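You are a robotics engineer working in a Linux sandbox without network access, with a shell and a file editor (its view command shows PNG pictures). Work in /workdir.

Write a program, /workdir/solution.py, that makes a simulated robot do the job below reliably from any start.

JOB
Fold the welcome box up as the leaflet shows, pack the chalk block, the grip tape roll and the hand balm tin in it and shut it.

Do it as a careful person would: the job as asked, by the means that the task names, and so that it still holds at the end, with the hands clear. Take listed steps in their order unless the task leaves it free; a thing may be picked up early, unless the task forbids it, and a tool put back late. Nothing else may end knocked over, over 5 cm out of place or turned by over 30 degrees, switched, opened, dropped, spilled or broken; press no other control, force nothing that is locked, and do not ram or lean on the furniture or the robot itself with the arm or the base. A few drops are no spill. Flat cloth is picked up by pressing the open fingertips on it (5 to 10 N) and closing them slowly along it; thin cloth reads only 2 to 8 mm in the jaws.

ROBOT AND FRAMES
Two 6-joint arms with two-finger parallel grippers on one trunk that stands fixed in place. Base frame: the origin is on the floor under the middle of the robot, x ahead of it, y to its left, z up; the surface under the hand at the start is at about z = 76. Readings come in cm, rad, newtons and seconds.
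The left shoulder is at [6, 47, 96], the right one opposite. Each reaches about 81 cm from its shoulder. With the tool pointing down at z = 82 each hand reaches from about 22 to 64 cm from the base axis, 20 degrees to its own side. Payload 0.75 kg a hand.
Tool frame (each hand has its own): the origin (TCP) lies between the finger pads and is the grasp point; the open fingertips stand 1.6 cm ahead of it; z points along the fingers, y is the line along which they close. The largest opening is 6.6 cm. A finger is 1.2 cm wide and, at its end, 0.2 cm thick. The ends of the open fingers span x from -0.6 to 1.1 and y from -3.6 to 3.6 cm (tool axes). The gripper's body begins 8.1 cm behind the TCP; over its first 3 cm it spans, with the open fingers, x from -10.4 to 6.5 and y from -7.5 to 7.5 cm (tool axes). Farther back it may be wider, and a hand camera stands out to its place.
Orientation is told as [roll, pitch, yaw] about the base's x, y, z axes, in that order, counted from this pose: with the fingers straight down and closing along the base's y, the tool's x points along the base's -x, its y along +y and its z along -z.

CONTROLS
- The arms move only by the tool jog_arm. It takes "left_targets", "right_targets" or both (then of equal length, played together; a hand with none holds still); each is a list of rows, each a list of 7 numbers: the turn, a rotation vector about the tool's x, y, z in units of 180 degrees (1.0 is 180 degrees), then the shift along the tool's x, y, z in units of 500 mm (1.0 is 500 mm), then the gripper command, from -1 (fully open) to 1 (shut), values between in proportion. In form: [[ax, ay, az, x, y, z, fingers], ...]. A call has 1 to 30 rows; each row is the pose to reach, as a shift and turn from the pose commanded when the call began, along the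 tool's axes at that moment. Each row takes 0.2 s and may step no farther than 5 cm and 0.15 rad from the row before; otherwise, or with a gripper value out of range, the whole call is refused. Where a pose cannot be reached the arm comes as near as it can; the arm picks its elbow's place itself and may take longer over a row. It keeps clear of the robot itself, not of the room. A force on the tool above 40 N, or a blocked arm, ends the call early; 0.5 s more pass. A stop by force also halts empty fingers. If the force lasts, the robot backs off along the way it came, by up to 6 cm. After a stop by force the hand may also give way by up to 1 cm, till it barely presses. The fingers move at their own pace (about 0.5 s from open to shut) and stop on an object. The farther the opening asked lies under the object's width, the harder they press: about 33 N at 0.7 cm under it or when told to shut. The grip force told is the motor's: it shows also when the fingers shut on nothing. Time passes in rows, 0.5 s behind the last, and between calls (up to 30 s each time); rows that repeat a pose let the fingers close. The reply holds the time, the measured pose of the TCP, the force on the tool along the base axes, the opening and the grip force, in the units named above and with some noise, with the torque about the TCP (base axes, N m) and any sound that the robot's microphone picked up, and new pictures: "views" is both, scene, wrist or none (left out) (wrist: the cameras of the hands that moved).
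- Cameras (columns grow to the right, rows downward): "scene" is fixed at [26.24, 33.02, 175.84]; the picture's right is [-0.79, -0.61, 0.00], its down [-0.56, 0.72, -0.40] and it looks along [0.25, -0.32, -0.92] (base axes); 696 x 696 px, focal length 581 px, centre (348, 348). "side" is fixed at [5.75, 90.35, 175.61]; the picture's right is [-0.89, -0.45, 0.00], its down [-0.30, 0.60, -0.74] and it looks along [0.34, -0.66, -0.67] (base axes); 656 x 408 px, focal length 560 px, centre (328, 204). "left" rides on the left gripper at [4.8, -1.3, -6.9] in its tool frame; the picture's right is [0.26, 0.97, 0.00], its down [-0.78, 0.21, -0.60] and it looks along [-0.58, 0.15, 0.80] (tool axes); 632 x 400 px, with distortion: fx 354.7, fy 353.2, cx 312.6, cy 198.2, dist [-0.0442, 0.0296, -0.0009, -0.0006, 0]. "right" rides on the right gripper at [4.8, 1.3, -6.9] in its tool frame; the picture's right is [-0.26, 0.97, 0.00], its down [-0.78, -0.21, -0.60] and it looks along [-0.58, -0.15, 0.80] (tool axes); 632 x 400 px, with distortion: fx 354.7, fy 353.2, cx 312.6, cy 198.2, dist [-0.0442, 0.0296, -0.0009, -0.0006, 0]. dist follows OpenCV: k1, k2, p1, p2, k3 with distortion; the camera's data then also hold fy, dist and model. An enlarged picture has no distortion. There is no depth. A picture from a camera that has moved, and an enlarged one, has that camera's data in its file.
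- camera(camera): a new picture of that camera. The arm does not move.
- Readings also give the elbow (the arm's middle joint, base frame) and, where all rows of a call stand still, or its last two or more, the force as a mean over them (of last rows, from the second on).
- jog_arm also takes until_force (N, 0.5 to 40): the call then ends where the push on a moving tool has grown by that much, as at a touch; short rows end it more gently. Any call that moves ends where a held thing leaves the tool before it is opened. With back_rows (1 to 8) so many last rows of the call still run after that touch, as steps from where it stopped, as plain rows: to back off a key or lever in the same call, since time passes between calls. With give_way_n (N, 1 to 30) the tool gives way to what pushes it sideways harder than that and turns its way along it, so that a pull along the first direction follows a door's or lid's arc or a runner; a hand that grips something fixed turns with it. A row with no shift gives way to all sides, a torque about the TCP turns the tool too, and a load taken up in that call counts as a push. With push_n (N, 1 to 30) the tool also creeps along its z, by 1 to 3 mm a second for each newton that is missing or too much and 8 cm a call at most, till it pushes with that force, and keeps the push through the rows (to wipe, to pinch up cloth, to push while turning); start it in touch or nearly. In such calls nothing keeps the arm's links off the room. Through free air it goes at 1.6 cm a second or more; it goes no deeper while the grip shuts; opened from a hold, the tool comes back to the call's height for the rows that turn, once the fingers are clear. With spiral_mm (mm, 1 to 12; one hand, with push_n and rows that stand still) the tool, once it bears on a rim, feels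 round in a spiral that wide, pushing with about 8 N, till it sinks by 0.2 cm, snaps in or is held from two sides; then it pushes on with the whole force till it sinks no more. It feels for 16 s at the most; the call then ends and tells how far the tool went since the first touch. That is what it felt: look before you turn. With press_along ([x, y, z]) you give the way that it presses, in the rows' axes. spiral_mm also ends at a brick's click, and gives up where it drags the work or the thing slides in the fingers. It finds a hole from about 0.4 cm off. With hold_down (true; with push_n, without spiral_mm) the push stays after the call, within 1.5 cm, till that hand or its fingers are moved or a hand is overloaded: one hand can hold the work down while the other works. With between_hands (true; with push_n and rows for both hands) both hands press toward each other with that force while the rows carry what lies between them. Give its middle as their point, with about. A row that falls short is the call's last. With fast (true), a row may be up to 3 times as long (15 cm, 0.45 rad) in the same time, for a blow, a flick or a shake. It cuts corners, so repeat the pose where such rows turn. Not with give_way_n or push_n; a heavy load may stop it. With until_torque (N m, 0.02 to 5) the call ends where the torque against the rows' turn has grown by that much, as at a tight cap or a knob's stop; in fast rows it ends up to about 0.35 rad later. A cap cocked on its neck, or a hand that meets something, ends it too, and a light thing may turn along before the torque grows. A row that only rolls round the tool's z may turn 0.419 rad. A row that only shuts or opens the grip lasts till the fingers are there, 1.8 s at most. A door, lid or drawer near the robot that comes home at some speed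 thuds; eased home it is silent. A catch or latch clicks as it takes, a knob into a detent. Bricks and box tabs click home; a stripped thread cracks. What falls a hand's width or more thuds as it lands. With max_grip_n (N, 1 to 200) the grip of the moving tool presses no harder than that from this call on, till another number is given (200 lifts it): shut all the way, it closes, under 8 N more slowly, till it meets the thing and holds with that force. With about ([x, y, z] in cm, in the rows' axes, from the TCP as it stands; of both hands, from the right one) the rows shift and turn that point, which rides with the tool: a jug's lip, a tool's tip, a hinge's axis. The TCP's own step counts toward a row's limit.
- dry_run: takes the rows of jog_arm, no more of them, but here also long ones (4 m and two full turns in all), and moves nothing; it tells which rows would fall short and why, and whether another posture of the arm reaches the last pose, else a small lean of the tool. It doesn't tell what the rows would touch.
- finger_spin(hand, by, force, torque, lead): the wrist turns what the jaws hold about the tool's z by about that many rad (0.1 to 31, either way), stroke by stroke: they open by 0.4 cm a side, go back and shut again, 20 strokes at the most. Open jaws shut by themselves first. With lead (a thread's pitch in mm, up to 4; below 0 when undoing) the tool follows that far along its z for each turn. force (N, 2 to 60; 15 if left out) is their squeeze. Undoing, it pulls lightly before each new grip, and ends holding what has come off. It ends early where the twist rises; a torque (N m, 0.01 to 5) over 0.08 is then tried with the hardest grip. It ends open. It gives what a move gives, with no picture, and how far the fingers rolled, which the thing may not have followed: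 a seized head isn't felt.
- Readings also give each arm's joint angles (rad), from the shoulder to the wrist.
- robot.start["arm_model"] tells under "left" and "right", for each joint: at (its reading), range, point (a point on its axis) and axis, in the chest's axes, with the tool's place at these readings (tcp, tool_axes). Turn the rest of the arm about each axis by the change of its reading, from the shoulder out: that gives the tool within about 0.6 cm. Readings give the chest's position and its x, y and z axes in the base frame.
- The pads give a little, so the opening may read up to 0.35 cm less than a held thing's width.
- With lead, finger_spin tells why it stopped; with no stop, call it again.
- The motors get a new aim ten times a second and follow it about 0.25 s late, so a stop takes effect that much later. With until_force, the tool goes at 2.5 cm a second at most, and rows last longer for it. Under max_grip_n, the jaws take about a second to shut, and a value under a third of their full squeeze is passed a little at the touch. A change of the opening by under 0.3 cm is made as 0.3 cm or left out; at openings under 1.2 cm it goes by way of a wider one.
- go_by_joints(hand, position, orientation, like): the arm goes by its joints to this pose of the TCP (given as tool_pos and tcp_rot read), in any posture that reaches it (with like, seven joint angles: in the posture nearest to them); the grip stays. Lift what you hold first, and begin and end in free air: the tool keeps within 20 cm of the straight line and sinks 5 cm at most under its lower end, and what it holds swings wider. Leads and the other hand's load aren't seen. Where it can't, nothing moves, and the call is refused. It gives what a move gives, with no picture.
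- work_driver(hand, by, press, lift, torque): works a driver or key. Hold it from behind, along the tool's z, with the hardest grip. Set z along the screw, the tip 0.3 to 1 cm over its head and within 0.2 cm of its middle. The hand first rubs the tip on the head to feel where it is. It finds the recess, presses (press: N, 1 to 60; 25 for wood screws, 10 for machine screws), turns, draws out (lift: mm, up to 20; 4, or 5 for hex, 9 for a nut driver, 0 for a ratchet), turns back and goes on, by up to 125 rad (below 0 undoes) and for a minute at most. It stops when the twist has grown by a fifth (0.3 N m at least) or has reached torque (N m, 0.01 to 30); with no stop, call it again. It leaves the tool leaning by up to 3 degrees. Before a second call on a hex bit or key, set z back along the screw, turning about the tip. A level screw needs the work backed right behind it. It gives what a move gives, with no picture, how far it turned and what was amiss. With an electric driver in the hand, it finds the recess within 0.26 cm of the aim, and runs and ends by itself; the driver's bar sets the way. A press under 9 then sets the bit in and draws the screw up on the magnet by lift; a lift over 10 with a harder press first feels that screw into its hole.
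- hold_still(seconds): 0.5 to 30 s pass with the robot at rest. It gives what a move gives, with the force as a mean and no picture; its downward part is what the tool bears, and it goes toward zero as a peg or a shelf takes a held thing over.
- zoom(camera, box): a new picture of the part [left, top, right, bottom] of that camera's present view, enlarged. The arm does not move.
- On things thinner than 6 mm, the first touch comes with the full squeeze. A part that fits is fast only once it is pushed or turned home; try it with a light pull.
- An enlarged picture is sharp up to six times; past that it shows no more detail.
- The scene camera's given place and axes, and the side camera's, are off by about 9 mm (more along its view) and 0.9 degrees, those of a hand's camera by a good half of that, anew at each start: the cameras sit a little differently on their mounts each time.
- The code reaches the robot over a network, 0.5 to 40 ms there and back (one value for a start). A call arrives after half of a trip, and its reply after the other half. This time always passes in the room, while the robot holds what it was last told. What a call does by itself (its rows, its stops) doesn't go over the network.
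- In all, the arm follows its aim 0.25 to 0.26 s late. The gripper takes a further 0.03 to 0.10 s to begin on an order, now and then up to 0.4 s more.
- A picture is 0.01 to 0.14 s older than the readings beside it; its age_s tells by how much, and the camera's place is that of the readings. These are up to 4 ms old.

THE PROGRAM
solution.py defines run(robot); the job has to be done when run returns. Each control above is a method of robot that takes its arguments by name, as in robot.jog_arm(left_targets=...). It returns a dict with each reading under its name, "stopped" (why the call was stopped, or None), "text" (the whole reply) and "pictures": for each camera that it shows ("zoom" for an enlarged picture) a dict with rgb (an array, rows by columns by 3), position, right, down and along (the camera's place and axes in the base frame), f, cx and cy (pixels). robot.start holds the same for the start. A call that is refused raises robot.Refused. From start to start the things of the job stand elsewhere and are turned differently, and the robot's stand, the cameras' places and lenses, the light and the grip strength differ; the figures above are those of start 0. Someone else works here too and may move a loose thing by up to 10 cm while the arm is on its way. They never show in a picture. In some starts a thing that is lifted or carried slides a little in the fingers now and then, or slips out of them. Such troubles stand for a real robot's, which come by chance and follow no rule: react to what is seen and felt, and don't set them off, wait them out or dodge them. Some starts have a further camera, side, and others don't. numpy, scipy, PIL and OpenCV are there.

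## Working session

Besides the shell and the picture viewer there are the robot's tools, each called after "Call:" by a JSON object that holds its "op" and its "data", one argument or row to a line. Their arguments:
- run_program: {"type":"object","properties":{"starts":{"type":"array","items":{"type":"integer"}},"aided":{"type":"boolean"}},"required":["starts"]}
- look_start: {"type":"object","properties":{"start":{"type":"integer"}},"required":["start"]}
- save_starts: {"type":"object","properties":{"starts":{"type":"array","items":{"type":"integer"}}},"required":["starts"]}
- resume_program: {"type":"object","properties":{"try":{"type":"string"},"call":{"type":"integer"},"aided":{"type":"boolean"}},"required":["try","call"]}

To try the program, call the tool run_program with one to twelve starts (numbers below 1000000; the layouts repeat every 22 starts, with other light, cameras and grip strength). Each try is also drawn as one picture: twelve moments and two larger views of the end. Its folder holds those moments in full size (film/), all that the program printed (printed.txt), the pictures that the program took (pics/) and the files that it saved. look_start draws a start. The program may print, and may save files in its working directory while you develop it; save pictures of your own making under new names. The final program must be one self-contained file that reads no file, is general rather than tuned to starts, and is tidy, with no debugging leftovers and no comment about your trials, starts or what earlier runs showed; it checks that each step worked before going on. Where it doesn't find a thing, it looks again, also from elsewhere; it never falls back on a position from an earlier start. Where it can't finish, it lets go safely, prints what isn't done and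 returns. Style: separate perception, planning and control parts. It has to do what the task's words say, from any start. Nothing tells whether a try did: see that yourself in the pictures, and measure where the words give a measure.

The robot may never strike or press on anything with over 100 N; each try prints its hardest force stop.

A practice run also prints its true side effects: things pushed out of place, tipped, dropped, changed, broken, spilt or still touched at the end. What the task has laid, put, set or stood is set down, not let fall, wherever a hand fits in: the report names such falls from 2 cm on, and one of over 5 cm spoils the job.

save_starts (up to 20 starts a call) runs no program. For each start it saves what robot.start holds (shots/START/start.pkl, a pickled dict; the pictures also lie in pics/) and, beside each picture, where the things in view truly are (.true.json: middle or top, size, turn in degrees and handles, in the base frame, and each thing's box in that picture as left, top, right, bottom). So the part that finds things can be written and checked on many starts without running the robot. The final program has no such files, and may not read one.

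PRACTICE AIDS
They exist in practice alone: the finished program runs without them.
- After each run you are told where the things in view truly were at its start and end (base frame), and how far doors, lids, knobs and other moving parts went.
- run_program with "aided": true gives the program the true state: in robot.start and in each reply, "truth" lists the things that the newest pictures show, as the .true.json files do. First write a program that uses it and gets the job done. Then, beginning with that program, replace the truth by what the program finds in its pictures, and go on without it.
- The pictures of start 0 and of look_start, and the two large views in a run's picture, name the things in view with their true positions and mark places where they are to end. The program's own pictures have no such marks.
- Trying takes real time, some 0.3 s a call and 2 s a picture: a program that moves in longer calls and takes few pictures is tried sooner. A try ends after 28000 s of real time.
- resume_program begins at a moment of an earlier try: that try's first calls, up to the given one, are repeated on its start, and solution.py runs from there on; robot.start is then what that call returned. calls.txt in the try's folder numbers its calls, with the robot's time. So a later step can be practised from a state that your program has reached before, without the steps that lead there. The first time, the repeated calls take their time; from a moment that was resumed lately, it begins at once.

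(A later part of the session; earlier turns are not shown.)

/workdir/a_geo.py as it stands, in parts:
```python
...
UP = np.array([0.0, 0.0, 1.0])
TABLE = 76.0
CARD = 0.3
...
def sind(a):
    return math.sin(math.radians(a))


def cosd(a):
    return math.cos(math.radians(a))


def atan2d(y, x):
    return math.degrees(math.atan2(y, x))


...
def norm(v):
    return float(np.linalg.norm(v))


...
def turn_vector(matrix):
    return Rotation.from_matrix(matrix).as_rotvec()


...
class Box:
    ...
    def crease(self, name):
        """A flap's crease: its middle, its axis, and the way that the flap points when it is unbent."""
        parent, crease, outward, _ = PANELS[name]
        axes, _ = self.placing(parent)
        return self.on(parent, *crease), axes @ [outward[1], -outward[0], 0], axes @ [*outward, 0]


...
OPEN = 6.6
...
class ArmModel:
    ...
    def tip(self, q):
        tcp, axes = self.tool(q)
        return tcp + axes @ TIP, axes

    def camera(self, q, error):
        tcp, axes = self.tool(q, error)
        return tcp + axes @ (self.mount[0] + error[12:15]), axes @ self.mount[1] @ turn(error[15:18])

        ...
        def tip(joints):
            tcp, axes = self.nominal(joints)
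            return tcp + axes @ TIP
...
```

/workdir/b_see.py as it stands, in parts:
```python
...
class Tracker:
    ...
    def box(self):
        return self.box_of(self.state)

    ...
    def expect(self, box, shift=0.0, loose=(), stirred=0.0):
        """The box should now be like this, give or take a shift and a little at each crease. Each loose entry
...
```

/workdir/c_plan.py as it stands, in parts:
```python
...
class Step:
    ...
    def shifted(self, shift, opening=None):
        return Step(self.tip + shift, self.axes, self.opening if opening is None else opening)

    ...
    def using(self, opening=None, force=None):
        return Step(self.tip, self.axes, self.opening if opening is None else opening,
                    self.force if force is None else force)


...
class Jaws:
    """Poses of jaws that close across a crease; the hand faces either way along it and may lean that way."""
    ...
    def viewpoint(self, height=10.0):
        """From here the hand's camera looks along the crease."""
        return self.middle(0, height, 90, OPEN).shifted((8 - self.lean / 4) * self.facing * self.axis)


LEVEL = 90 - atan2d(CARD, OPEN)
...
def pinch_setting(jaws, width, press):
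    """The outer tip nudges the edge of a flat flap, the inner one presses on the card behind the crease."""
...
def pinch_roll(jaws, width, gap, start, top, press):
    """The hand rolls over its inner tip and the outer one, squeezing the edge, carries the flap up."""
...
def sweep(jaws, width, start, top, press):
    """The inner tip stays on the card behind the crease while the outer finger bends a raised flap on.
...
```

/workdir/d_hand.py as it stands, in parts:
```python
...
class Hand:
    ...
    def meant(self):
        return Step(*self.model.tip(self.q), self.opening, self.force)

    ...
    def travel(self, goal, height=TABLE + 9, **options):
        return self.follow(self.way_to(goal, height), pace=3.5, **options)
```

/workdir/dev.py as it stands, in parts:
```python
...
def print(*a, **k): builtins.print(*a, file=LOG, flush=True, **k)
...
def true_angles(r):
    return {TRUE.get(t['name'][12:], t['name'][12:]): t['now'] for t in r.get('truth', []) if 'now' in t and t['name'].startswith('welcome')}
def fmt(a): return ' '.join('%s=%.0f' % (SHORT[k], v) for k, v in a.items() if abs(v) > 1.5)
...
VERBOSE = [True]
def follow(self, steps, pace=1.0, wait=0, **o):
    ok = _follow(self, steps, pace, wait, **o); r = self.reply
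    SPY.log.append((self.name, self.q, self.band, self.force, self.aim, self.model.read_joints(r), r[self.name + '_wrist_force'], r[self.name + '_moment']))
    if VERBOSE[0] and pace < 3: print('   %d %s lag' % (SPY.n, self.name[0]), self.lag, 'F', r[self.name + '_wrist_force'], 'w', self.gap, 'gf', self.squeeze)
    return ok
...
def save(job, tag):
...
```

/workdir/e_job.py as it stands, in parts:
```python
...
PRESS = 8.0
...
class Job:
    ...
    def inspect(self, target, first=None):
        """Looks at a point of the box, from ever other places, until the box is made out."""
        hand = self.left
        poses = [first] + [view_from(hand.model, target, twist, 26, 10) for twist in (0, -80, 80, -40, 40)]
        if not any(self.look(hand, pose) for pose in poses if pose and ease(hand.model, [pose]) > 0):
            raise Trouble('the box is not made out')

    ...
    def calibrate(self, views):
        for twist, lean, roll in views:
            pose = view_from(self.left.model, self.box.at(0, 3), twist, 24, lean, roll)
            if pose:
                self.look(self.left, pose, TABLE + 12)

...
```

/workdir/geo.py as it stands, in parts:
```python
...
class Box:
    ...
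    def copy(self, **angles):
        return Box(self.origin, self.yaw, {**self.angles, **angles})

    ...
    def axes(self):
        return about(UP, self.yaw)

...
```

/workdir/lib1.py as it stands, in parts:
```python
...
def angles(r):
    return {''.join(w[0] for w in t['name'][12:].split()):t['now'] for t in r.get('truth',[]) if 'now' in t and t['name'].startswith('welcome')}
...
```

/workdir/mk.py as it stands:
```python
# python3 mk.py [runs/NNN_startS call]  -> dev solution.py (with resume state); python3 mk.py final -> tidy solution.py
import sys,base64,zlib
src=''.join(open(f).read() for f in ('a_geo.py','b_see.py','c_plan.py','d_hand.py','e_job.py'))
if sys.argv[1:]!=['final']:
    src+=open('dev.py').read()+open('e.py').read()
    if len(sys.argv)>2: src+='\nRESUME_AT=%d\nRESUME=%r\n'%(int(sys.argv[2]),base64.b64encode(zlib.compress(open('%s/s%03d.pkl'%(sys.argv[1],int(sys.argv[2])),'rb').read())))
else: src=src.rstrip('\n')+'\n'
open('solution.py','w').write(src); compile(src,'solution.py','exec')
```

View /workdir/v/m.jpg

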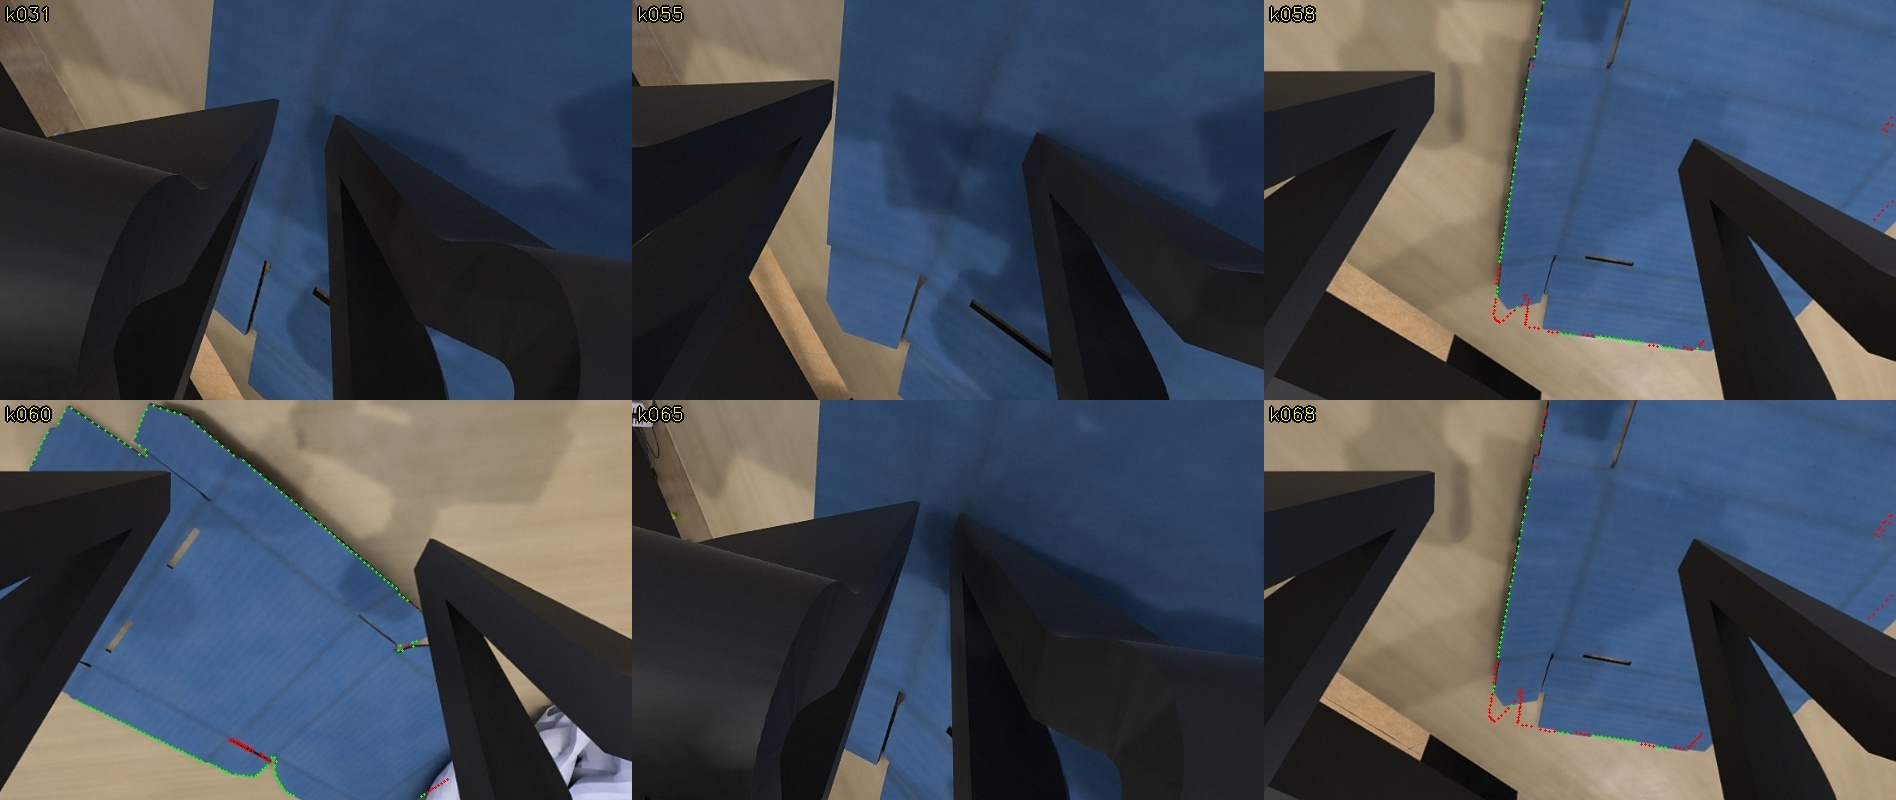

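```bash
cd /workdir
cat > e.py <<'E'
def trial(job):
    VERBOSE[0]=False; hand=job.left; n='left side'; W=4.31
    job.calibrate(((-90, 5, -30), (90, 5, 30), (0, 30, 0))); save(job,'cal2')
    stance = job.stance(n, lambda jaws: [jaws.viewpoint(), *sweep(jaws, W, 26, 150, PRESS)[1].values()]); print(stance)
    def st(tag, pic=True):
        a,m=hand.actual,hand.meant; ang=''
        if pic:
            r=SPY.camera(camera='left'); ang=true_angles(r).get(n); cv2.imwrite('k%03d.jpg'%SPY.n,r['pictures']['left']['rgb'][:,:,::-1].copy())
        y=a.axes[:,1]*np.sign(a.axes[:,1]@jaws.out); A=a.tip-y*hand.gap/2-jaws.pivot; B=a.tip+y*hand.gap/2-jaws.pivot
        print('  %d %s A %.2f %.2f B %.2f %.2f tiltlag %.2f w %.2f gf %.1f'%(SPY.n,tag,A@jaws.out,A[2]+.15,B@jaws.out,B[2]+.15,np.degrees(turn_vector(a.axes@m.axes.T)@jaws.axis),hand.gap,hand.squeeze),ang)
    for d,g,press,push in ((0,8,8,.4),(-1,8,8,.4),(-2,8,8,.4),(-1,5,8,.4),(-1,8,14,.4),(-1,12,14,.4)):
        job.inspect(job.box.crease(n)[0]); jaws=Jaws(job.box,n,*stance); print('try',d,g,press)
        inner, low = W - OPEN - 0.3, CARD / 2; F=-press*(UP+push*jaws.out)
        hand.travel(jaws.inner(inner+.7,low+1.5,LEVEL-1.5+d,OPEN),TABLE+7)
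        hand.follow([jaws.inner(inner + 0.6, low + 0.2-d*.115, LEVEL - 1.5+d, OPEN), jaws.inner(inner, low + 0.17-d*.115, LEVEL - 1.5+d, OPEN)],pace=.4,wait=2); st('touch',False)
        hand.follow([jaws.inner(inner, low-d*.115, LEVEL+d, OPEN, force=F)],pace=.4,wait=2); st('press',False)
        if d: hand.follow([jaws.inner(inner, low, LEVEL, OPEN, force=F)],pace=.4,wait=1); st('level',False)
        steps=pinch_roll(jaws,W,hand.gap-.1,0,57,press)
        hand.follow([hand.meant.using(0)],wait=5,max_grip_n=g); st('shut')
        hand.follow(steps[:2],wait=1); st('3')
        hand.follow(steps[2:4],wait=1); st('9')
        hand.follow([hand.meant],wait=10); st('hold')
        last=steps[0].using(force=np.zeros(3))
        hand.follow([steps[0].using(6.3),last.using(6.3),last.shifted(UP*4,OPEN)],max_grip_n=200)
        job.tracker.expect(job.box,1.0,[((n,),0,40)],1.0)
E
python3 mk.py runs/029_start0 17
```

```text
(no output)
```

Call:
{"op": "resume_program", "data": {
  "try": "runs/029_start0",
  "call": 17,
  "aided": true
}}

```text
start 0: the program ran to its end; ended at 247 s after 97 calls; force stops 1, the hardest at 40 N; side effects: none; picture: runs/030_start0/film.png
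truly, at the start (base frame, cm): welcome box middle [43.4, 12.1, 76.1], turned -54.0 degrees; chalk block middle [54.4, -19.2, 78.3], turned 165.0 degrees; welcome box inside top [43.6, 12.2, 76.3], turned -54.0 degrees; grip tape roll middle [45.9, -16.3, 78.1], turned 161.0 degrees; hand balm tin middle [37.3, -13.4, 78.1], turned 161.0 degrees; welcome box left front ear middle [29.4, 15.1, 76.1], turned to -0.0 degrees (shut 90.0, open 0.0); welcome box inner wall middle [31.9, 3.6, 76.1], turned to 0.0 degrees (shut 90.0, open 0.0); welcome box wall top middle [33.9, 5.1, 76.1], turned to 0.0 degrees (shut 90.0, open 0.0); goods board middle [45.9, -16.3, 76.4], turned 161.0 degrees; welcome box front wall middle [35.9, 6.6, 76.1], turned to -0.0 degrees (shut 90.0, open 0.0); welcome box right front ear middle [42.1, -2.3, 76.1], turned to -0.0 degrees (shut 90.0, open 0.0); welcome box left side middle [37.0, 20.8, 76.1], turned to 0.0 degrees (shut 90.0, open 0.0); table box left latch middle [58.7, -32.7, 87.9], turned to 148.0 degrees (shut 0.0, open 150.0); welcome box right side middle [49.8, 3.4, 76.1], turned to -0.0 degrees (shut 90.0, open 0.0); welcome box left back ear middle [44.5, 26.3, 76.1], turned to 0.0 degrees (shut 90.0, open 0.0); welcome box back wall middle [51.0, 17.6, 76.1], turned to -0.0 degrees (shut 90.0, open 0.0)
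truly, at the end (base frame, cm): welcome box middle [48.3, 21.0, 76.2], turned -49.0 degrees; chalk block middle [54.4, -19.2, 78.3], turned 165.0 degrees; welcome box inside top [48.4, 21.1, 76.3], turned -49.0 degrees; grip tape roll middle [45.9, -16.3, 78.1], turned 161.0 degrees; hand balm tin middle [37.3, -13.4, 78.1], turned 161.0 degrees; welcome box left side middle [41.2, 29.2, 76.2], turned to -0.0 degrees (shut 90.0, open 0.0); welcome box left back ear middle [48.2, 35.2, 76.2], turned to 0.7 degrees (shut 90.0, open 0.0); welcome box left front ear middle [34.0, 22.9, 76.2], turned to 0.7 degrees (shut 90.0, open 0.0); welcome box back wall middle [55.4, 27.1, 76.2], turned to -0.0 degrees (shut 90.0, open 0.0); welcome box front wall middle [41.3, 14.9, 76.2], turned to 0.0 degrees (shut 90.0, open 0.0); welcome box left lid wing middle [55.7, 40.5, 76.2], turned to 0.5 degrees (shut 90.0, open 0.0); welcome box wall top middle [39.4, 13.3, 76.2], turned to 0.1 degrees (shut 90.0, open 0.0); welcome box inner wall middle [37.6, 11.6, 76.2], turned to -0.0 degrees (shut 90.0, open 0.0); welcome box lid middle [62.0, 32.9, 76.2], turned to 0.0 degrees (shut 90.0, open 0.0); welcome box right side middle [55.4, 12.9, 76.2], turned to 0.4 degrees (shut 90.0, open 0.0); welcome box right back ear middle [62.4, 19.0, 76.2], turned to 0.4 degrees (shut 90.0, open 0.0)
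truly, parts that move: welcome box left front ear turns from 90 (shut) to 0 (open) degrees: -0 at the start, -0 to 1 on the way, 0.7 at the end; welcome box inner wall turns from 90 (shut) to 0 (open) degrees: 0 at the start, 0 to 0 on the way, -0 at the end; welcome box wall top turns from 90 (shut) to 0 (open) degrees: 0 at the start, 0 to 0.1 on the way, 0.1 at the end; welcome box front wall turns from 90 (shut) to 0 (open) degrees: -0 at the start, -0 to 0.4 on the way, 0 at the end; welcome box right front ear turns from 90 (shut) to 0 (open) degrees: -0 at the start, -0 to 0.3 on the way, 0.2 at the end; welcome box left side turns from 90 (shut) to 0 (open) degrees: 0 at the start, -0.2 to 8.9 on the way, -0 at the end; table box left latch turns from 0 (shut) to 150 (open) degrees: 148 at the start, 148 to 148 on the way, 148 at the end; welcome box right side turns from 90 (shut) to 0 (open) degrees: -0 at the start, -0 to 0.4 on the way, 0.4 at the end
```

```bash
cd /workdir && cut -c1-110 runs/030_start0/log.txt
```

```text
19 t50 see left ok [117 122] [ 40.6  31.4 -51.1]  | true [39.7, 31.5] -51.0  
22 t59 see left ok [127 156] [ 40.6  31.4 -51.1]  | true [39.7, 31.5] -51.0  
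24 t64 see left ok [161 163] [ 40.6  31.4 -51.1]  | true [39.7, 31.5] -51.0  
== SAVED 24 cal2
(1, 0)
26 t67 see left ok [135 190] [ 40.6  31.4 -51.1]  | true [39.7, 31.5] -51.0  
try 0 8 8
  28 touch A -2.69 0.52 B 3.89 0.03 tiltlag -0.21 w 6.59 gf 0.0 
  29 press A -2.74 0.26 B 3.85 -0.03 tiltlag 0.04 w 6.59 gf 0.2 
  31 shut A -2.77 0.23 B 3.75 -0.04 tiltlag 0.15 w 6.52 gf 6.7 0.1
  33 3 A -2.82 0.25 B 3.70 0.19 tiltlag -0.23 w 6.52 gf 6.9 3.1
  35 9 A -2.91 0.26 B 3.52 0.60 tiltlag -0.64 w 6.44 gf 5.3 8.6
  37 hold A -2.96 0.26 B 3.47 0.60 tiltlag -0.64 w 6.44 gf 5.4 8.6
40 t97 see left ok [162 214] [ 41.9  30.  -50.3]  | true [41.0, 30.1] -50.0  
try -1 8 8
  42 touch A -2.64 0.61 B 3.93 0.03 tiltlag 0.02 w 6.59 gf 0.4 
  43 press A -2.73 0.38 B 3.85 -0.02 tiltlag 0.06 w 6.59 gf 0.8 
  44 level A -2.73 0.31 B 3.85 -0.02 tiltlag -0.27 w 6.59 gf 1.3 
  46 shut A -2.71 0.25 B 3.63 -0.03 tiltlag 0.11 w 6.34 gf 6.7 0.1
  48 3 A -2.74 0.28 B 3.59 0.22 tiltlag -0.25 w 6.34 gf 6.5 3.1
  50 9 A -2.79 0.26 B 3.50 0.60 tiltlag -0.52 w 6.30 gf 5.5 8.7
  52 hold A -2.83 0.25 B 3.46 0.61 tiltlag -0.46 w 6.30 gf 5.6 8.7
55 t129 see left ok [159 204] [ 41.1  30.6 -52. ]  | true [40.2, 30.7] -52.0  
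try -2 8 8
  58 touch A -2.69 0.71 B 3.86 0.02 tiltlag 0.13 w 6.59 gf 0.0 
  59 press A -2.73 0.50 B 3.84 -0.04 tiltlag -0.11 w 6.59 gf 0.1 
  60 level A -2.70 0.25 B 3.89 -0.04 tiltlag 0.03 w 6.59 gf 0.0 
  62 shut A -2.77 0.25 B 3.75 -0.03 tiltlag 0.13 w 6.52 gf 6.5 0.1
  64 3 A -2.83 0.28 B 3.69 0.21 tiltlag -0.27 w 6.52 gf 6.3 3.1
  66 9 A -2.88 0.25 B 3.59 0.61 tiltlag -0.52 w 6.48 gf 6.0 8.8
  68 hold A -2.93 0.26 B 3.54 0.62 tiltlag -0.47 w 6.48 gf 5.7 8.9
71 t161 see left ok [171 218] [ 42.6  28.8 -51.2]  | true [41.8, 28.9] -51.0  
try -1 5 8
  73 touch A -2.66 0.69 B 3.91 0.09 tiltlag -0.17 w 6.59 gf 0.1 
  74 press A -2.72 0.39 B 3.86 -0.01 tiltlag 0.04 w 6.59 gf 0.3 
  75 level A -2.72 0.28 B 3.86 -0.02 tiltlag 0.03 w 6.59 gf 0.3 
  77 shut A -2.60 0.27 B 3.76 -0.02 tiltlag -0.01 w 6.37 gf 6.8 0.1
  79 3 A -2.68 0.27 B 3.69 0.19 tiltlag -0.37 w 6.37 gf 6.6 2.9
  81 9 A -2.82 0.27 B 3.52 0.59 tiltlag -0.82 w 6.34 gf 5.2 8.2
  83 hold A -2.87 0.27 B 3.46 0.59 tiltlag -0.82 w 6.34 gf 5.2 8.2
86 t192 see left ok [163 212] [ 43.4  27.9 -50.4]  | true [42.5, 28.0] -50.0  
try -1 8 14
  88 touch A -2.68 0.61 B 3.88 0.03 tiltlag 0.03 w 6.59 gf 0.3 
  89 press A -2.69 0.45 B 3.88 0.01 tiltlag -0.19 w 6.59 gf 0.4 
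  90 level A -2.70 0.35 B 3.88 0.01 tiltlag -0.35 w 6.59 gf 0.2 
  92 shut A -2.59 0.25 B 3.81 -0.02 tiltlag 0.15 w 6.41 gf 9.0 0.1
  94 3 A -2.96 0.26 B 3.38 0.14 tiltlag -0.76 w 6.34 gf 5.8 2.2
  96 9 A -3.01 0.26 B 3.28 0.54 tiltlag -1.14 w 6.30 gf 5.4 7.7
  98 hold A -3.07 0.26 B 3.23 0.54 tiltlag -1.14 w 6.30 gf 5.1 7.7
  >> 99 stopped in row 2 (left hand): the force on the tool passed its limit at 40 N (the readings are from af
101 t222 see left ok [193 232] [ 45.3  25.7 -50.1]  | true [44.4, 25.7] -50.0  
try -1 12 14
  103 touch A -2.80 1.24 B 3.72 0.59 tiltlag -0.61 w 6.55 gf 0.0 
  104 press A -2.89 0.75 B 3.68 0.28 tiltlag -0.50 w 6.59 gf 1.7 
  105 level A -2.90 0.64 B 3.68 0.28 tiltlag -0.48 w 6.59 gf 1.5 
  107 shut A 0.25 0.28 B 0.25 0.28 tiltlag -0.43 w 0.00 gf 16.0 -0.1
  109 3 A 0.24 0.28 B 0.24 0.28 tiltlag -0.94 w 0.00 gf 15.5 -0.1
  111 9 A 0.22 0.29 B 0.22 0.29 tiltlag -1.01 w 0.00 gf 15.8 -0.1
  113 hold A 0.16 0.29 B 0.16 0.29 tiltlag -1.01 w 0.00 gf 15.6 -0.1
```

```bash
cd /workdir && cat >> dev.py <<'E'
def probe(job, jaws, n, tag=''):
    hand = job.left; a, m = hand.actual, hand.meant
    r = SPY.camera(camera='left'); cv2.imwrite('k%03d.jpg' % SPY.n, r['pictures']['left']['rgb'][:, :, ::-1].copy())
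    t = [t for t in r['truth'] if t['name'] == 'welcome box']; c = np.array(t[0]['centre']) if t else np.zeros(3)
    if not hasattr(jaws, 'c0'): jaws.c0 = c
    y = a.axes[:, 1] * np.sign(a.axes[:, 1] @ jaws.out); A = a.tip - y * hand.gap / 2 - jaws.pivot; B = a.tip + y * hand.gap / 2 - jaws.pivot
    print('  %d %s A %.2f %.2f B %.2f %.2f tl %.1f w %.2f/%.2f gf %.1f Fz %.0f box %.1f' % (SPY.n, tag, A @ jaws.out, A[2] + .15, B @ jaws.out, B[2] + .15,
          np.degrees(turn_vector(a.axes @ m.axes.T) @ jaws.axis), hand.gap, hand.opening, hand.squeeze, hand.reply['left_wrist_force'][2], (c - jaws.c0) @ jaws.out), fmt(true_angles(r)))
E
cat > e.py <<'E'
def trial(job):
    VERBOSE[0]=False; hand=job.left; n='left side'; W=4.31; stance=(1,0)
    job.inspect(job.box.crease(n)[0]); jaws=Jaws(job.box,n,*stance)
    steps = pinch_setting(jaws, W, PRESS)
    hand.travel(steps[0], TABLE + 7); probe(job,jaws,n)
    hand.follow(steps[1:], pace=0.4, wait=2)
    steps = pinch_roll(jaws, W, hand.gap - 0.1, 0, 57, PRESS)
    hand.follow([hand.meant.using(0)], wait=6, max_grip_n=8); probe(job,jaws,n)
    for i in range(0,20,4):
        hand.follow(steps[i:i+4]); probe(job,jaws,n,str(3*i+9))
    last = steps[-1].using(force=np.zeros(3))
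    hand.follow([last.shifted(UP), last.shifted(UP * 4.5, OPEN)], max_grip_n=200)
    job.tracker.expect(job.box,1.0,[((n,),0,60)],1.0); job.inspect(job.box.crease(n)[0]); jaws=Jaws(job.box,n,*stance); save(job,'p1')
    setting,stroke=sweep(jaws,W,job.box.angles[n],150,PRESS)
    hand.travel(setting[0], TABLE + 7); probe(job,jaws,n)
    hand.follow(setting[1:2], pace=1.5); hand.follow(setting[2:], pace=.5); probe(job,jaws,n)
    k=list(stroke)
    for i in range(0,len(k),3):
        if not hand.follow([stroke[a] for a in k[i:i+3]],pace=.5): break
        probe(job,jaws,n,'%.0f'%k[i:i+3][-1])
E
python3 mk.py runs/030_start0 24
```

```text
(no output)
```

Call:
{"op": "resume_program", "data": {
  "try": "runs/030_start0",
  "call": 24,
  "aided": true
}}

```text
start 0: the program ran to its end; ended at 121 s after 49 calls; force stops 0; side effects: welcome is still touched; picture: runs/031_start0/film.png
truly, at the start (base frame, cm): welcome box middle [43.4, 12.1, 76.1], turned -54.0 degrees; chalk block middle [54.4, -19.2, 78.3], turned 165.0 degrees; welcome box inside top [43.6, 12.2, 76.3], turned -54.0 degrees; grip tape roll middle [45.9, -16.3, 78.1], turned 161.0 degrees; hand balm tin middle [37.3, -13.4, 78.1], turned 161.0 degrees; welcome box left front ear middle [29.4, 15.1, 76.1], turned to -0.0 degrees (shut 90.0, open 0.0); welcome box inner wall middle [31.9, 3.6, 76.1], turned to 0.0 degrees (shut 90.0, open 0.0); welcome box wall top middle [33.9, 5.1, 76.1], turned to 0.0 degrees (shut 90.0, open 0.0); goods board middle [45.9, -16.3, 76.4], turned 161.0 degrees; welcome box front wall middle [35.9, 6.6, 76.1], turned to -0.0 degrees (shut 90.0, open 0.0); welcome box right front ear middle [42.1, -2.3, 76.1], turned to -0.0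 degrees (shut 90.0, open 0.0); welcome box left side middle [37.0, 20.8, 76.1], turned to 0.0 degrees (shut 90.0, open 0.0); table box left latch middle [58.7, -32.7, 87.9], turned to 148.0 degrees (shut 0.0, open 150.0); welcome box right side middle [49.8, 3.4, 76.1], turned to -0.0 degrees (shut 90.0, open 0.0); welcome box left back ear middle [44.5, 26.3, 76.1], turned to 0.0 degrees (shut 90.0, open 0.0); welcome box back wall middle [51.0, 17.6, 76.1], turned to -0.0 degrees (shut 90.0, open 0.0)
truly, at the end (base frame, cm): welcome box middle [39.8, 31.4, 76.1], turned -51.0 degrees; chalk block middle [54.4, -19.2, 78.3], turned 165.0 degrees; welcome box inside top [40.0, 31.5, 76.3], turned -51.0 degrees; grip tape roll middle [45.9, -16.3, 78.1], turned 161.0 degrees; hand balm tin middle [37.3, -13.4, 78.1], turned 161.0 degrees; welcome box left side middle [33.0, 39.8, 76.1], turned to 0.1 degrees (shut 90.0, open 0.0); welcome box left front ear middle [25.6, 33.8, 76.2], turned to 0.3 degrees (shut 90.0, open 0.0); welcome box left back ear middle [40.3, 45.6, 76.2], turned to 0.3 degrees (shut 90.0, open 0.0); welcome box front wall middle [32.6, 25.5, 76.2], turned to 0.2 degrees (shut 90.0, open 0.0); welcome box back wall middle [47.1, 37.2, 76.1], turned to 0.1 degrees (shut 90.0, open 0.0); welcome box wall top middle [30.6, 23.9, 76.2], turned to 0.0 degrees (shut 90.0, open 0.0); welcome box inner wall middle [28.7, 22.4, 76.2], turned to 0.0 degrees (shut 90.0, open 0.0); welcome box right side middle [46.6, 22.9, 76.2], turned to 0.4 degrees (shut 90.0, open 0.0); welcome box left lid wing middle [48.0, 50.6, 76.2], turned to 0.1 degrees (shut 90.0, open 0.0); welcome box right front ear middle [39.2, 17.0, 76.2], turned to 0.3 degrees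 (shut 90.0, open 0.0); welcome box lid middle [53.9, 42.7, 76.2], turned to -0.1 degrees (shut 90.0, open 0.0)
truly, parts that move: welcome box left front ear turns from 90 (shut) to 0 (open) degrees: -0 at the start, -0 to 0.3 on the way, 0.3 at the end; welcome box inner wall turns from 90 (shut) to 0 (open) degrees: 0 at the start, 0 to 0 on the way, 0 at the end; welcome box wall top turns from 90 (shut) to 0 (open) degrees: 0 at the start, 0 to 0 on the way, 0 at the end; welcome box front wall turns from 90 (shut) to 0 (open) degrees: -0 at the start, -0 to 0.2 on the way, 0.2 at the end; welcome box right front ear turns from 90 (shut) to 0 (open) degrees: -0 at the start, -0 to 0.3 on the way, 0.3 at the end; welcome box left side turns from 90 (shut) to 0 (open) degrees: 0 at the start, 0 to 8.5 on the way, 0.1 at the end; table box left latch turns from 0 (shut) to 150 (open) degrees: 148 at the start, 148 to 148 on the way, 148 at the end; welcome box right side turns from 90 (shut) to 0 (open) degrees: -0 at the start, -0 to 0.4 on the way, 0.4 at the end
```

```bash
cd /workdir && cut -c1-110 runs/031_start0/log.txt
```

```text
26 t67 see left ok [137 195] [ 40.6  31.4 -51.1]  | true [39.7, 31.5] -51.0  
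  28  A -1.76 1.93 B 4.81 1.48 tl 0.1 w 6.59/6.60 gf 0.1 Fz 5 box 0.0 
  31  A -2.53 0.25 B 3.87 -0.04 tl 0.0 w 6.41/0.00 gf 8.5 Fz 21 box -0.3 
  33 9 A -2.78 0.26 B 3.51 0.60 tl -0.6 w 6.30/0.00 gf 4.8 Fz 9 box -0.6 ls=8
  35 21 A -2.69 0.32 B 2.58 1.31 tl -1.0 w 5.36/0.00 gf 0.1 Fz 5 box -0.7 
  37 33 A -1.80 0.41 B 1.16 1.42 tl -0.9 w 3.13/0.00 gf 0.0 Fz 3 box -0.3 
  39 45 A -0.99 1.15 B -0.61 1.34 tl -1.2 w 0.43/0.00 gf 0.0 Fz 4 box -0.3 
  41 57 A -1.25 1.39 B -1.25 1.39 tl -1.4 w 0.00/0.00 gf 16.4 Fz 4 box -0.3 
44 t98 see left ok [144 190] [ 40.7  31.2 -50.9] ls=2? | true [39.9, 31.3] -51.0  
== SAVED 44 p1
  46  A -1.75 5.69 B 4.84 5.71 tl 0.2 w 6.59/6.60 gf 0.0 Fz 6 box 0.0 
  49  A -1.58 0.27 B 4.94 0.31 tl 0.3 w 6.52/6.60 gf 0.1 Fz 22 box 0.0 
  51 10 A -1.57 0.27 B 4.41 0.89 tl 0.3 w 6.01/6.12 gf 0.2 Fz 19 box 0.0 
  53 22 A -1.60 0.32 B 4.15 1.80 tl 0.4 w 5.94/6.03 gf 0.0 Fz 19 box 0.0 
  55 34 A -1.63 0.34 B 3.81 2.63 tl 0.2 w 5.90/5.89 gf 0.1 Fz 20 box 0.0 
  57 46 A -1.66 0.36 B 3.04 3.24 tl 0.2 w 5.51/5.69 gf 0.0 Fz 19 box 0.0 
  59 58 A -1.71 0.38 B 2.47 3.92 tl -0.0 w 5.47/5.45 gf 0.1 Fz 21 box 0.0 
  61 70 A -1.65 0.39 B 1.99 3.71 tl 0.4 w 4.93/5.13 gf 0.1 Fz 19 box 0.0 
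  63 82 A -1.62 0.41 B 1.63 3.36 tl 0.3 w 4.39/4.65 gf 0.1 Fz 19 box 0.0 
  65 94 A -1.58 0.40 B 1.19 2.91 tl 0.3 w 3.74/4.03 gf 0.1 Fz 20 box 0.0 
  67 106 A -1.54 0.38 B 0.77 2.50 tl 0.5 w 3.13/3.28 gf 0.0 Fz 24 box 0.0 
  69 118 A -1.49 0.38 B 0.26 2.00 tl 0.8 w 2.38/2.45 gf 0.0 Fz 26 box 0.1 
  71 130 A -1.49 0.39 B -0.27 1.51 tl 0.6 w 1.66/1.56 gf 0.1 Fz 32 box 0.1 
  73 134 A -1.47 0.39 B -0.70 1.09 tl 0.5 w 1.04/1.37 gf 0.1 Fz 29 box 0.1 
```

```bash
cd /workdir && cat > e.py <<'E'
def trial(job):
    VERBOSE[0]=False; hand=job.left; n='left side'; W=4.31; stance=(1,0)
    def go(press,pre,slip,shove,every,top=54):
        job.inspect(job.box.crease(n)[0]); jaws=Jaws(job.box,n,*stance); print('go',press,pre,slip,shove)
        steps = pinch_setting(jaws, W, press)
        hand.travel(steps[0], TABLE + 7); probe(job,jaws,n)
        hand.follow(steps[1:], pace=0.4, wait=2)
        F=-press*(UP+.4*jaws.out); out=[]
        for a in np.arange(0,top+1,3.):
            e=np.array([2.2-slip*a/54+W*cosd(a),W*sind(a)]); roll=atan2d(e[1],e[0])
            out.append(jaws.inner(-2.2+slip*a/54-.35-shove*a/54,CARD/2+.2*sind(roll),LEVEL+.3+roll,norm(e),norm(e)-pre,F))
        return jaws,out
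    def leave(last):
        last = last.using(force=np.zeros(3))
        hand.follow([last.shifted(UP), last.shifted(UP * 4.5, OPEN)], max_grip_n=200)
        job.tracker.expect(job.box,1.0,[((n,),0,60)],1.0)
    for press in (8,16):
        jaws,out=go(press,.3,0,0,0,6)
        hand.follow(out[:1],wait=2); probe(job,jaws,n); hand.follow(out[1:2],wait=2); probe(job,jaws,n)
        for k in range(3):
            hand.follow([hand.meant.using(hand.opening-.31)],wait=4); probe(job,jaws,n)
        leave(hand.meant)
    jaws,out=go(14,.4,.7,.5,3)
    hand.follow(out[:1],wait=2); probe(job,jaws,n)
    for i in range(1,len(out),3):
        hand.follow(out[i:i+3]); probe(job,jaws,n,str(3*i+6))
    leave(hand.meant); job.inspect(job.box.crease(n)[0]); save(job,'p1')
E
python3 mk.py runs/030_start0 24
```

```text
(no output)
```

Call:
{"op": "resume_program", "data": {
  "try": "runs/030_start0",
  "call": 24,
  "aided": true
}}

```text
start 0: the program ran to its end; ended at 159 s after 54 calls; force stops 0; side effects: none; picture: runs/032_start0/film.png
truly, at the start (base frame, cm): welcome box middle [43.4, 12.1, 76.1], turned -54.0 degrees; chalk block middle [54.4, -19.2, 78.3], turned 165.0 degrees; welcome box inside top [43.6, 12.2, 76.3], turned -54.0 degrees; grip tape roll middle [45.9, -16.3, 78.1], turned 161.0 degrees; hand balm tin middle [37.3, -13.4, 78.1], turned 161.0 degrees; welcome box left front ear middle [29.4, 15.1, 76.1], turned to -0.0 degrees (shut 90.0, open 0.0); welcome box inner wall middle [31.9, 3.6, 76.1], turned to 0.0 degrees (shut 90.0, open 0.0); welcome box wall top middle [33.9, 5.1, 76.1], turned to 0.0 degrees (shut 90.0, open 0.0); goods board middle [45.9, -16.3, 76.4], turned 161.0 degrees; welcome box front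 wall middle [35.9, 6.6, 76.1], turned to -0.0 degrees (shut 90.0, open 0.0); welcome box right front ear middle [42.1, -2.3, 76.1], turned to -0.0 degrees (shut 90.0, open 0.0); welcome box left side middle [37.0, 20.8, 76.1], turned to 0.0 degrees (shut 90.0, open 0.0); table box left latch middle [58.7, -32.7, 87.9], turned to 148.0 degrees (shut 0.0, open 150.0); welcome box right side middle [49.8, 3.4, 76.1], turned to -0.0 degrees (shut 90.0, open 0.0); welcome box left back ear middle [44.5, 26.3, 76.1], turned to 0.0 degrees (shut 90.0, open 0.0); welcome box back wall middle [51.0, 17.6, 76.1], turned to -0.0 degrees (shut 90.0, open 0.0)
truly, at the end (base frame, cm): welcome box middle [42.8, 28.3, 76.1], turned -49.0 degrees; chalk block middle [54.4, -19.2, 78.3], turned 165.0 degrees; welcome box inside top [42.9, 28.4, 76.3], turned -49.0 degrees; grip tape roll middle [45.9, -16.3, 78.1], turned 161.0 degrees; hand balm tin middle [37.3, -13.4, 78.1], turned 161.0 degrees; welcome box left side middle [35.7, 36.4, 76.5], turned to 8.2 degrees (shut 90.0, open 0.0); welcome box left front ear middle [28.5, 30.1, 76.5], turned to 0.9 degrees (shut 90.0, open 0.0); welcome box left back ear middle [42.7, 42.4, 76.5], turned to 0.9 degrees (shut 90.0, open 0.0); welcome box front wall middle [35.7, 22.1, 76.2], turned to 0.4 degrees (shut 90.0, open 0.0); welcome box wall top middle [33.8, 20.5, 76.2], turned to 0.0 degrees (shut 90.0, open 0.0); welcome box inner wall middle [32.0, 18.9, 76.2], turned to 0.0 degrees (shut 90.0, open 0.0); welcome box back wall middle [49.8, 34.4, 76.2], turned to 0.0 degrees (shut 90.0, open 0.0); welcome box left lid wing middle [50.2, 47.7, 76.2], turned to 0.1 degrees (shut 90.0, open 0.0); teal t-shirt middle [34.8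, -63.5, 79.0], its own corners (two of the hem, then the upper outer ends) [[27.1, -61.5, 76.2], [33.7, -66.4, 76.5], [33.6, -72.1, 76.1], [29.3, -54.6, 76.1]], the middle of its top edge [44.7, -66.0, 76.9], 18% lying open; welcome box right side middle [49.8, 20.1, 76.2], turned to 0.5 degrees (shut 90.0, open 0.0); welcome box right front ear middle [42.6, 13.8, 76.2], turned to 0.3 degrees (shut 90.0, open 0.0)
truly, parts that move: welcome box left front ear turns from 90 (shut) to 0 (open) degrees: -0 at the start, -0 to 1.1 on the way, 0.9 at the end; welcome box inner wall turns from 90 (shut) to 0 (open) degrees: 0 at the start, 0 to 0 on the way, 0 at the end; welcome box wall top turns from 90 (shut) to 0 (open) degrees: 0 at the start, 0 to 0 on the way, 0 at the end; welcome box front wall turns from 90 (shut) to 0 (open) degrees: -0 at the start, -0 to 0.5 on the way, 0.4 at the end; welcome box right front ear turns from 90 (shut) to 0 (open) degrees: -0 at the start, -0 to 0.4 on the way, 0.3 at the end; welcome box left side turns from 90 (shut) to 0 (open) degrees: 0 at the start, 0 to 27 on the way, 8.2 at the end; table box left latch turns from 0 (shut) to 150 (open) degrees: 148 at the start, 148 to 148 on the way, 148 at the end; welcome box right side turns from 90 (shut) to 0 (open) degrees: -0 at the start, -0 to 0.5 on the way, 0.5 at the end
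```

```bash
cd /workdir && cut -c1-110 runs/032_start0/log.txt
```

```text
26 t67 see left ok [134 192] [ 40.6  31.4 -51.1]  | true [39.7, 31.5] -51.0  
go 8 0.3 0 0
  28  A -1.76 1.93 B 4.82 1.47 tl 0.1 w 6.59/6.60 gf 0.1 Fz 6 box 0.0 
  31  A -2.62 0.22 B 3.81 -0.05 tl -0.1 w 6.44/6.21 gf 7.2 Fz 16 box -0.4 
  33  A -2.75 0.26 B 3.62 0.19 tl -0.3 w 6.37/6.21 gf 5.8 Fz 11 box -0.6 ls=3
  35  A -2.73 0.25 B 3.46 0.19 tl -0.2 w 6.19/5.90 gf 10.2 Fz 11 box -0.7 ls=3
  37  A -2.61 0.25 B 3.33 0.19 tl -0.2 w 5.94/5.59 gf 11.7 Fz 12 box -0.8 ls=4
  39  A -2.37 0.26 B 2.96 0.20 tl -0.3 w 5.33/5.28 gf 3.0 Fz 10 box -1.3 
42 t92 see left ok [155 210] [ 41.4  30.5 -50.5] ls=3 | true [40.6, 30.5] -50.0  
go 16 0.3 0 0
  44  A -1.85 1.90 B 4.72 1.43 tl 0.1 w 6.59/6.60 gf 0.0 Fz 5 box 0.0 
  47  A -2.61 0.27 B 3.86 -0.01 tl -0.2 w 6.48/6.21 gf 9.2 Fz 28 box -0.3 
  49  A -2.95 0.27 B 3.46 0.16 tl -0.7 w 6.41/6.21 gf 6.8 Fz 22 box -0.7 ls=3
  51  A -3.02 0.26 B 3.34 0.15 tl -0.7 w 6.37/5.90 gf 16.3 Fz 20 box -0.8 ls=3
  53  A -2.96 0.25 B 3.22 0.15 tl -0.6 w 6.19/5.59 gf 19.0 Fz 20 box -0.8 ls=3
  55  A -2.85 0.23 B 3.09 0.15 tl -0.5 w 5.94/5.28 gf 20.2 Fz 19 box -1.0 ls=3
58 t132 see left ok [161 213] [ 42.3  29.4 -50.3] ls=3 | true [41.5, 29.5] -50.0  
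go 14 0.4 0.7 0.5
  60  A -1.80 1.89 B 4.78 1.44 tl 0.2 w 6.59/6.60 gf 0.1 Fz 5 box 0.0 
  63  A -2.61 0.27 B 3.76 -0.01 tl -0.2 w 6.37/6.11 gf 9.2 Fz 24 box -0.3 
  65 9 A -3.01 0.27 B 3.24 0.56 tl -1.1 w 6.26/5.98 gf 8.2 Fz 21 box -0.9 ls=8
  67 18 A -3.06 0.30 B 3.06 1.24 tl -1.4 w 6.19/5.81 gf 12.3 Fz 20 box -0.9 ls=17
  69 27 A -3.11 0.31 B 2.76 1.90 tl -1.6 w 6.08/5.62 gf 12.9 Fz 21 box -1.0 ls=27
  71 36 A -2.84 0.36 B 2.00 2.32 tl -1.5 w 5.22/5.40 gf 0.2 Fz 22 box -1.8 ls=8
  73 45 A -2.87 0.36 B 1.63 2.87 tl -1.7 w 5.15/5.17 gf 0.0 Fz 25 box -1.8 ls=8
  75 54 A -2.89 0.38 B 0.84 3.15 tl -1.9 w 4.64/4.93 gf 0.0 Fz 25 box -1.8 ls=8
78 t159 see left ok [167 209] [ 43.5  28.1 -49.2] ls=9 | true [42.8, 28.3] -49.0  ls=8
== SAVED 78 p1
```

```bash
cd /workdir
cat > e.py <<'E'
def trial(job):
    VERBOSE[0]=False; hand=job.left; n='left side'; W=4.31; stance=(1,0)
    def go(press,pre,slip,shove,every,top=54):
        job.inspect(job.box.crease(n)[0]); jaws=Jaws(job.box,n,*stance); print('go',press,pre,slip,shove)
        steps = pinch_setting(jaws, W, press)
        hand.travel(steps[0], TABLE + 7); probe(job,jaws,n)
        hand.follow(steps[1:], pace=0.4, wait=2)
        F=-press*(UP+.4*jaws.out); out=[]
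        for a in np.arange(0,top+1,3.):
            e=np.array([2.1-slip*a/54+W*cosd(a),W*sind(a)]); roll=atan2d(e[1],e[0])
            out.append(jaws.inner(-2.1+slip*a/54-.45-shove*a/54,CARD/2+.2*sind(roll),LEVEL+.3+roll,norm(e),0,F))
        return jaws,out
    def leave(last):
        last = last.using(force=np.zeros(3))
        hand.follow([last.shifted(UP), last.shifted(UP * 4.5, OPEN)], max_grip_n=200)
        job.tracker.expect(job.box,1.0,[((n,),0,60)],1.0)
    jaws,out=go(16,.4,0,.6,3,60)
    hand.follow([hand.meant.using(0)],wait=5,max_grip_n=8); probe(job,jaws,n)
    for i in range(1,len(out),2):
        hand.follow(out[i:i+2]); probe(job,jaws,n,str(3*i+3))
    leave(hand.meant); job.inspect(job.box.crease(n)[0]); save(job,'p1'); jaws=Jaws(job.box,n,*stance)
    setting,stroke=sweep(jaws,W,job.box.angles[n],150,16)
    hand.travel(setting[0], TABLE + 7); probe(job,jaws,n)
    hand.follow(setting[1:2], pace=1.5); hand.follow(setting[2:], pace=.5); probe(job,jaws,n)
    k=list(stroke)
    for a in k: stroke[a].opening-=.5*np.clip((110-a)/30,0,1)
    hand.follow([stroke[k[0]]],wait=4,max_grip_n=8); probe(job,jaws,n)
    for i in range(1,len(k),3):
        if not hand.follow([stroke[a] for a in k[i:i+3]],pace=.5,**(dict(max_grip_n=200) if k[i]>105 else {})): break
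        probe(job,jaws,n,'%.0f'%k[i:i+3][-1])
E
python3 mk.py runs/030_start0 24
```

```text
(no output)
```

Call:
{"op": "resume_program", "data": {
  "try": "runs/030_start0",
  "call": 24,
  "aided": true
}}

```text
start 0: the program ran to its end; ended at 127 s after 54 calls; force stops 1, the hardest at 40 N; side effects: welcome is still touched; welcome left side is still touched; picture: runs/033_start0/film.png
truly, at the start (base frame, cm): welcome box middle [43.4, 12.1, 76.1], turned -54.0 degrees; chalk block middle [54.4, -19.2, 78.3], turned 165.0 degrees; welcome box inside top [43.6, 12.2, 76.3], turned -54.0 degrees; grip tape roll middle [45.9, -16.3, 78.1], turned 161.0 degrees; hand balm tin middle [37.3, -13.4, 78.1], turned 161.0 degrees; welcome box left front ear middle [29.4, 15.1, 76.1], turned to -0.0 degrees (shut 90.0, open 0.0); welcome box inner wall middle [31.9, 3.6, 76.1], turned to 0.0 degrees (shut 90.0, open 0.0); welcome box wall top middle [33.9, 5.1, 76.1], turned to 0.0 degrees (shut 90.0, open 0.0); goods board middle [45.9, -16.3, 76.4], turned 161.0 degrees; welcome box front wall middle [35.9, 6.6, 76.1], turned to -0.0 degrees (shut 90.0, open 0.0); welcome box right front ear middle [42.1, -2.3, 76.1], turned to -0.0 degrees (shut 90.0, open 0.0); welcome box left side middle [37.0, 20.8, 76.1], turned to 0.0 degrees (shut 90.0, open 0.0); table box left latch middle [58.7, -32.7, 87.9], turned to 148.0 degrees (shut 0.0, open 150.0); welcome box right side middle [49.8, 3.4, 76.1], turned to -0.0 degrees (shut 90.0, open 0.0); welcome box left back ear middle [44.5, 26.3, 76.1], turned to 0.0 degrees (shut 90.0, open 0.0); welcome box back wall middle [51.0, 17.6, 76.1], turned to -0.0 degrees (shut 90.0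, open 0.0)
truly, at the end (base frame, cm): welcome box middle [43.4, 28.2, 76.1], turned -47.0 degrees; chalk block middle [54.4, -19.2, 78.3], turned 165.0 degrees; welcome box inside top [43.6, 28.3, 76.3], turned -47.0 degrees; grip tape roll middle [45.9, -16.3, 78.1], turned 161.0 degrees; hand balm tin middle [37.3, -13.4, 78.1], turned 161.0 degrees; welcome box left side middle [38.3, 33.7, 78.0], turned to 119.6 degrees (shut 90.0, open 0.0); welcome box left front ear middle [31.3, 27.3, 78.0], turned to -0.1 degrees (shut 90.0, open 0.0); welcome box left back ear middle [45.1, 40.0, 78.0], turned to 0.3 degrees (shut 90.0, open 0.0); welcome box front wall middle [36.6, 21.8, 76.2], turned to 0.4 degrees (shut 90.0, open 0.0); welcome box back wall middle [50.3, 34.5, 76.2], turned to 0.2 degrees (shut 90.0, open 0.0); welcome box wall top middle [34.7, 20.2, 76.2], turned to 0.0 degrees (shut 90.0, open 0.0); welcome box inner wall middle [33.0, 18.5, 76.2], turned to 0.0 degrees (shut 90.0, open 0.0); welcome box right side middle [50.8, 20.2, 76.2], turned to 0.5 degrees (shut 90.0, open 0.0); welcome box left lid wing middle [50.3, 47.9, 76.2], turned to 0.1 degrees (shut 90.0, open 0.0); welcome box lid middle [56.7, 40.5, 76.2], turned to -0.2 degrees (shut 90.0, open 0.0); welcome box right front ear middle [43.8, 13.8, 76.2], turned to 0.3 degrees (shut 90.0, open 0.0)
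truly, parts that move: welcome box left front ear turns from 90 (shut) to 0 (open) degrees: -0 at the start, -0.1 to 0.3 on the way, -0.1 at the end; welcome box inner wall turns from 90 (shut) to 0 (open) degrees: 0 at the start, 0 to 0 on the way, 0 at the end; welcome box wall top turns from 90 (shut) to 0 (open) degrees: 0 at the start, 0 to 0 on the way, 0 at the end; welcome box front wall turns from 90 (shut) to 0 (open) degrees: -0 at the start, -0 to 0.7 on the way, 0.4 at the end; welcome box right front ear turns from 90 (shut) to 0 (open) degrees: -0 at the start, -0 to 0.3 on the way, 0.3 at the end; welcome box left side turns from 90 (shut) to 0 (open) degrees: 0 at the start, 0 to 119.6 on the way, 119.6 at the end; table box left latch turns from 0 (shut) to 150 (open) degrees: 148 at the start, 148 to 148 on the way, 148 at the end; welcome box right side turns from 90 (shut) to 0 (open) degrees: -0 at the start, -0 to 0.5 on the way, 0.5 at the end
```

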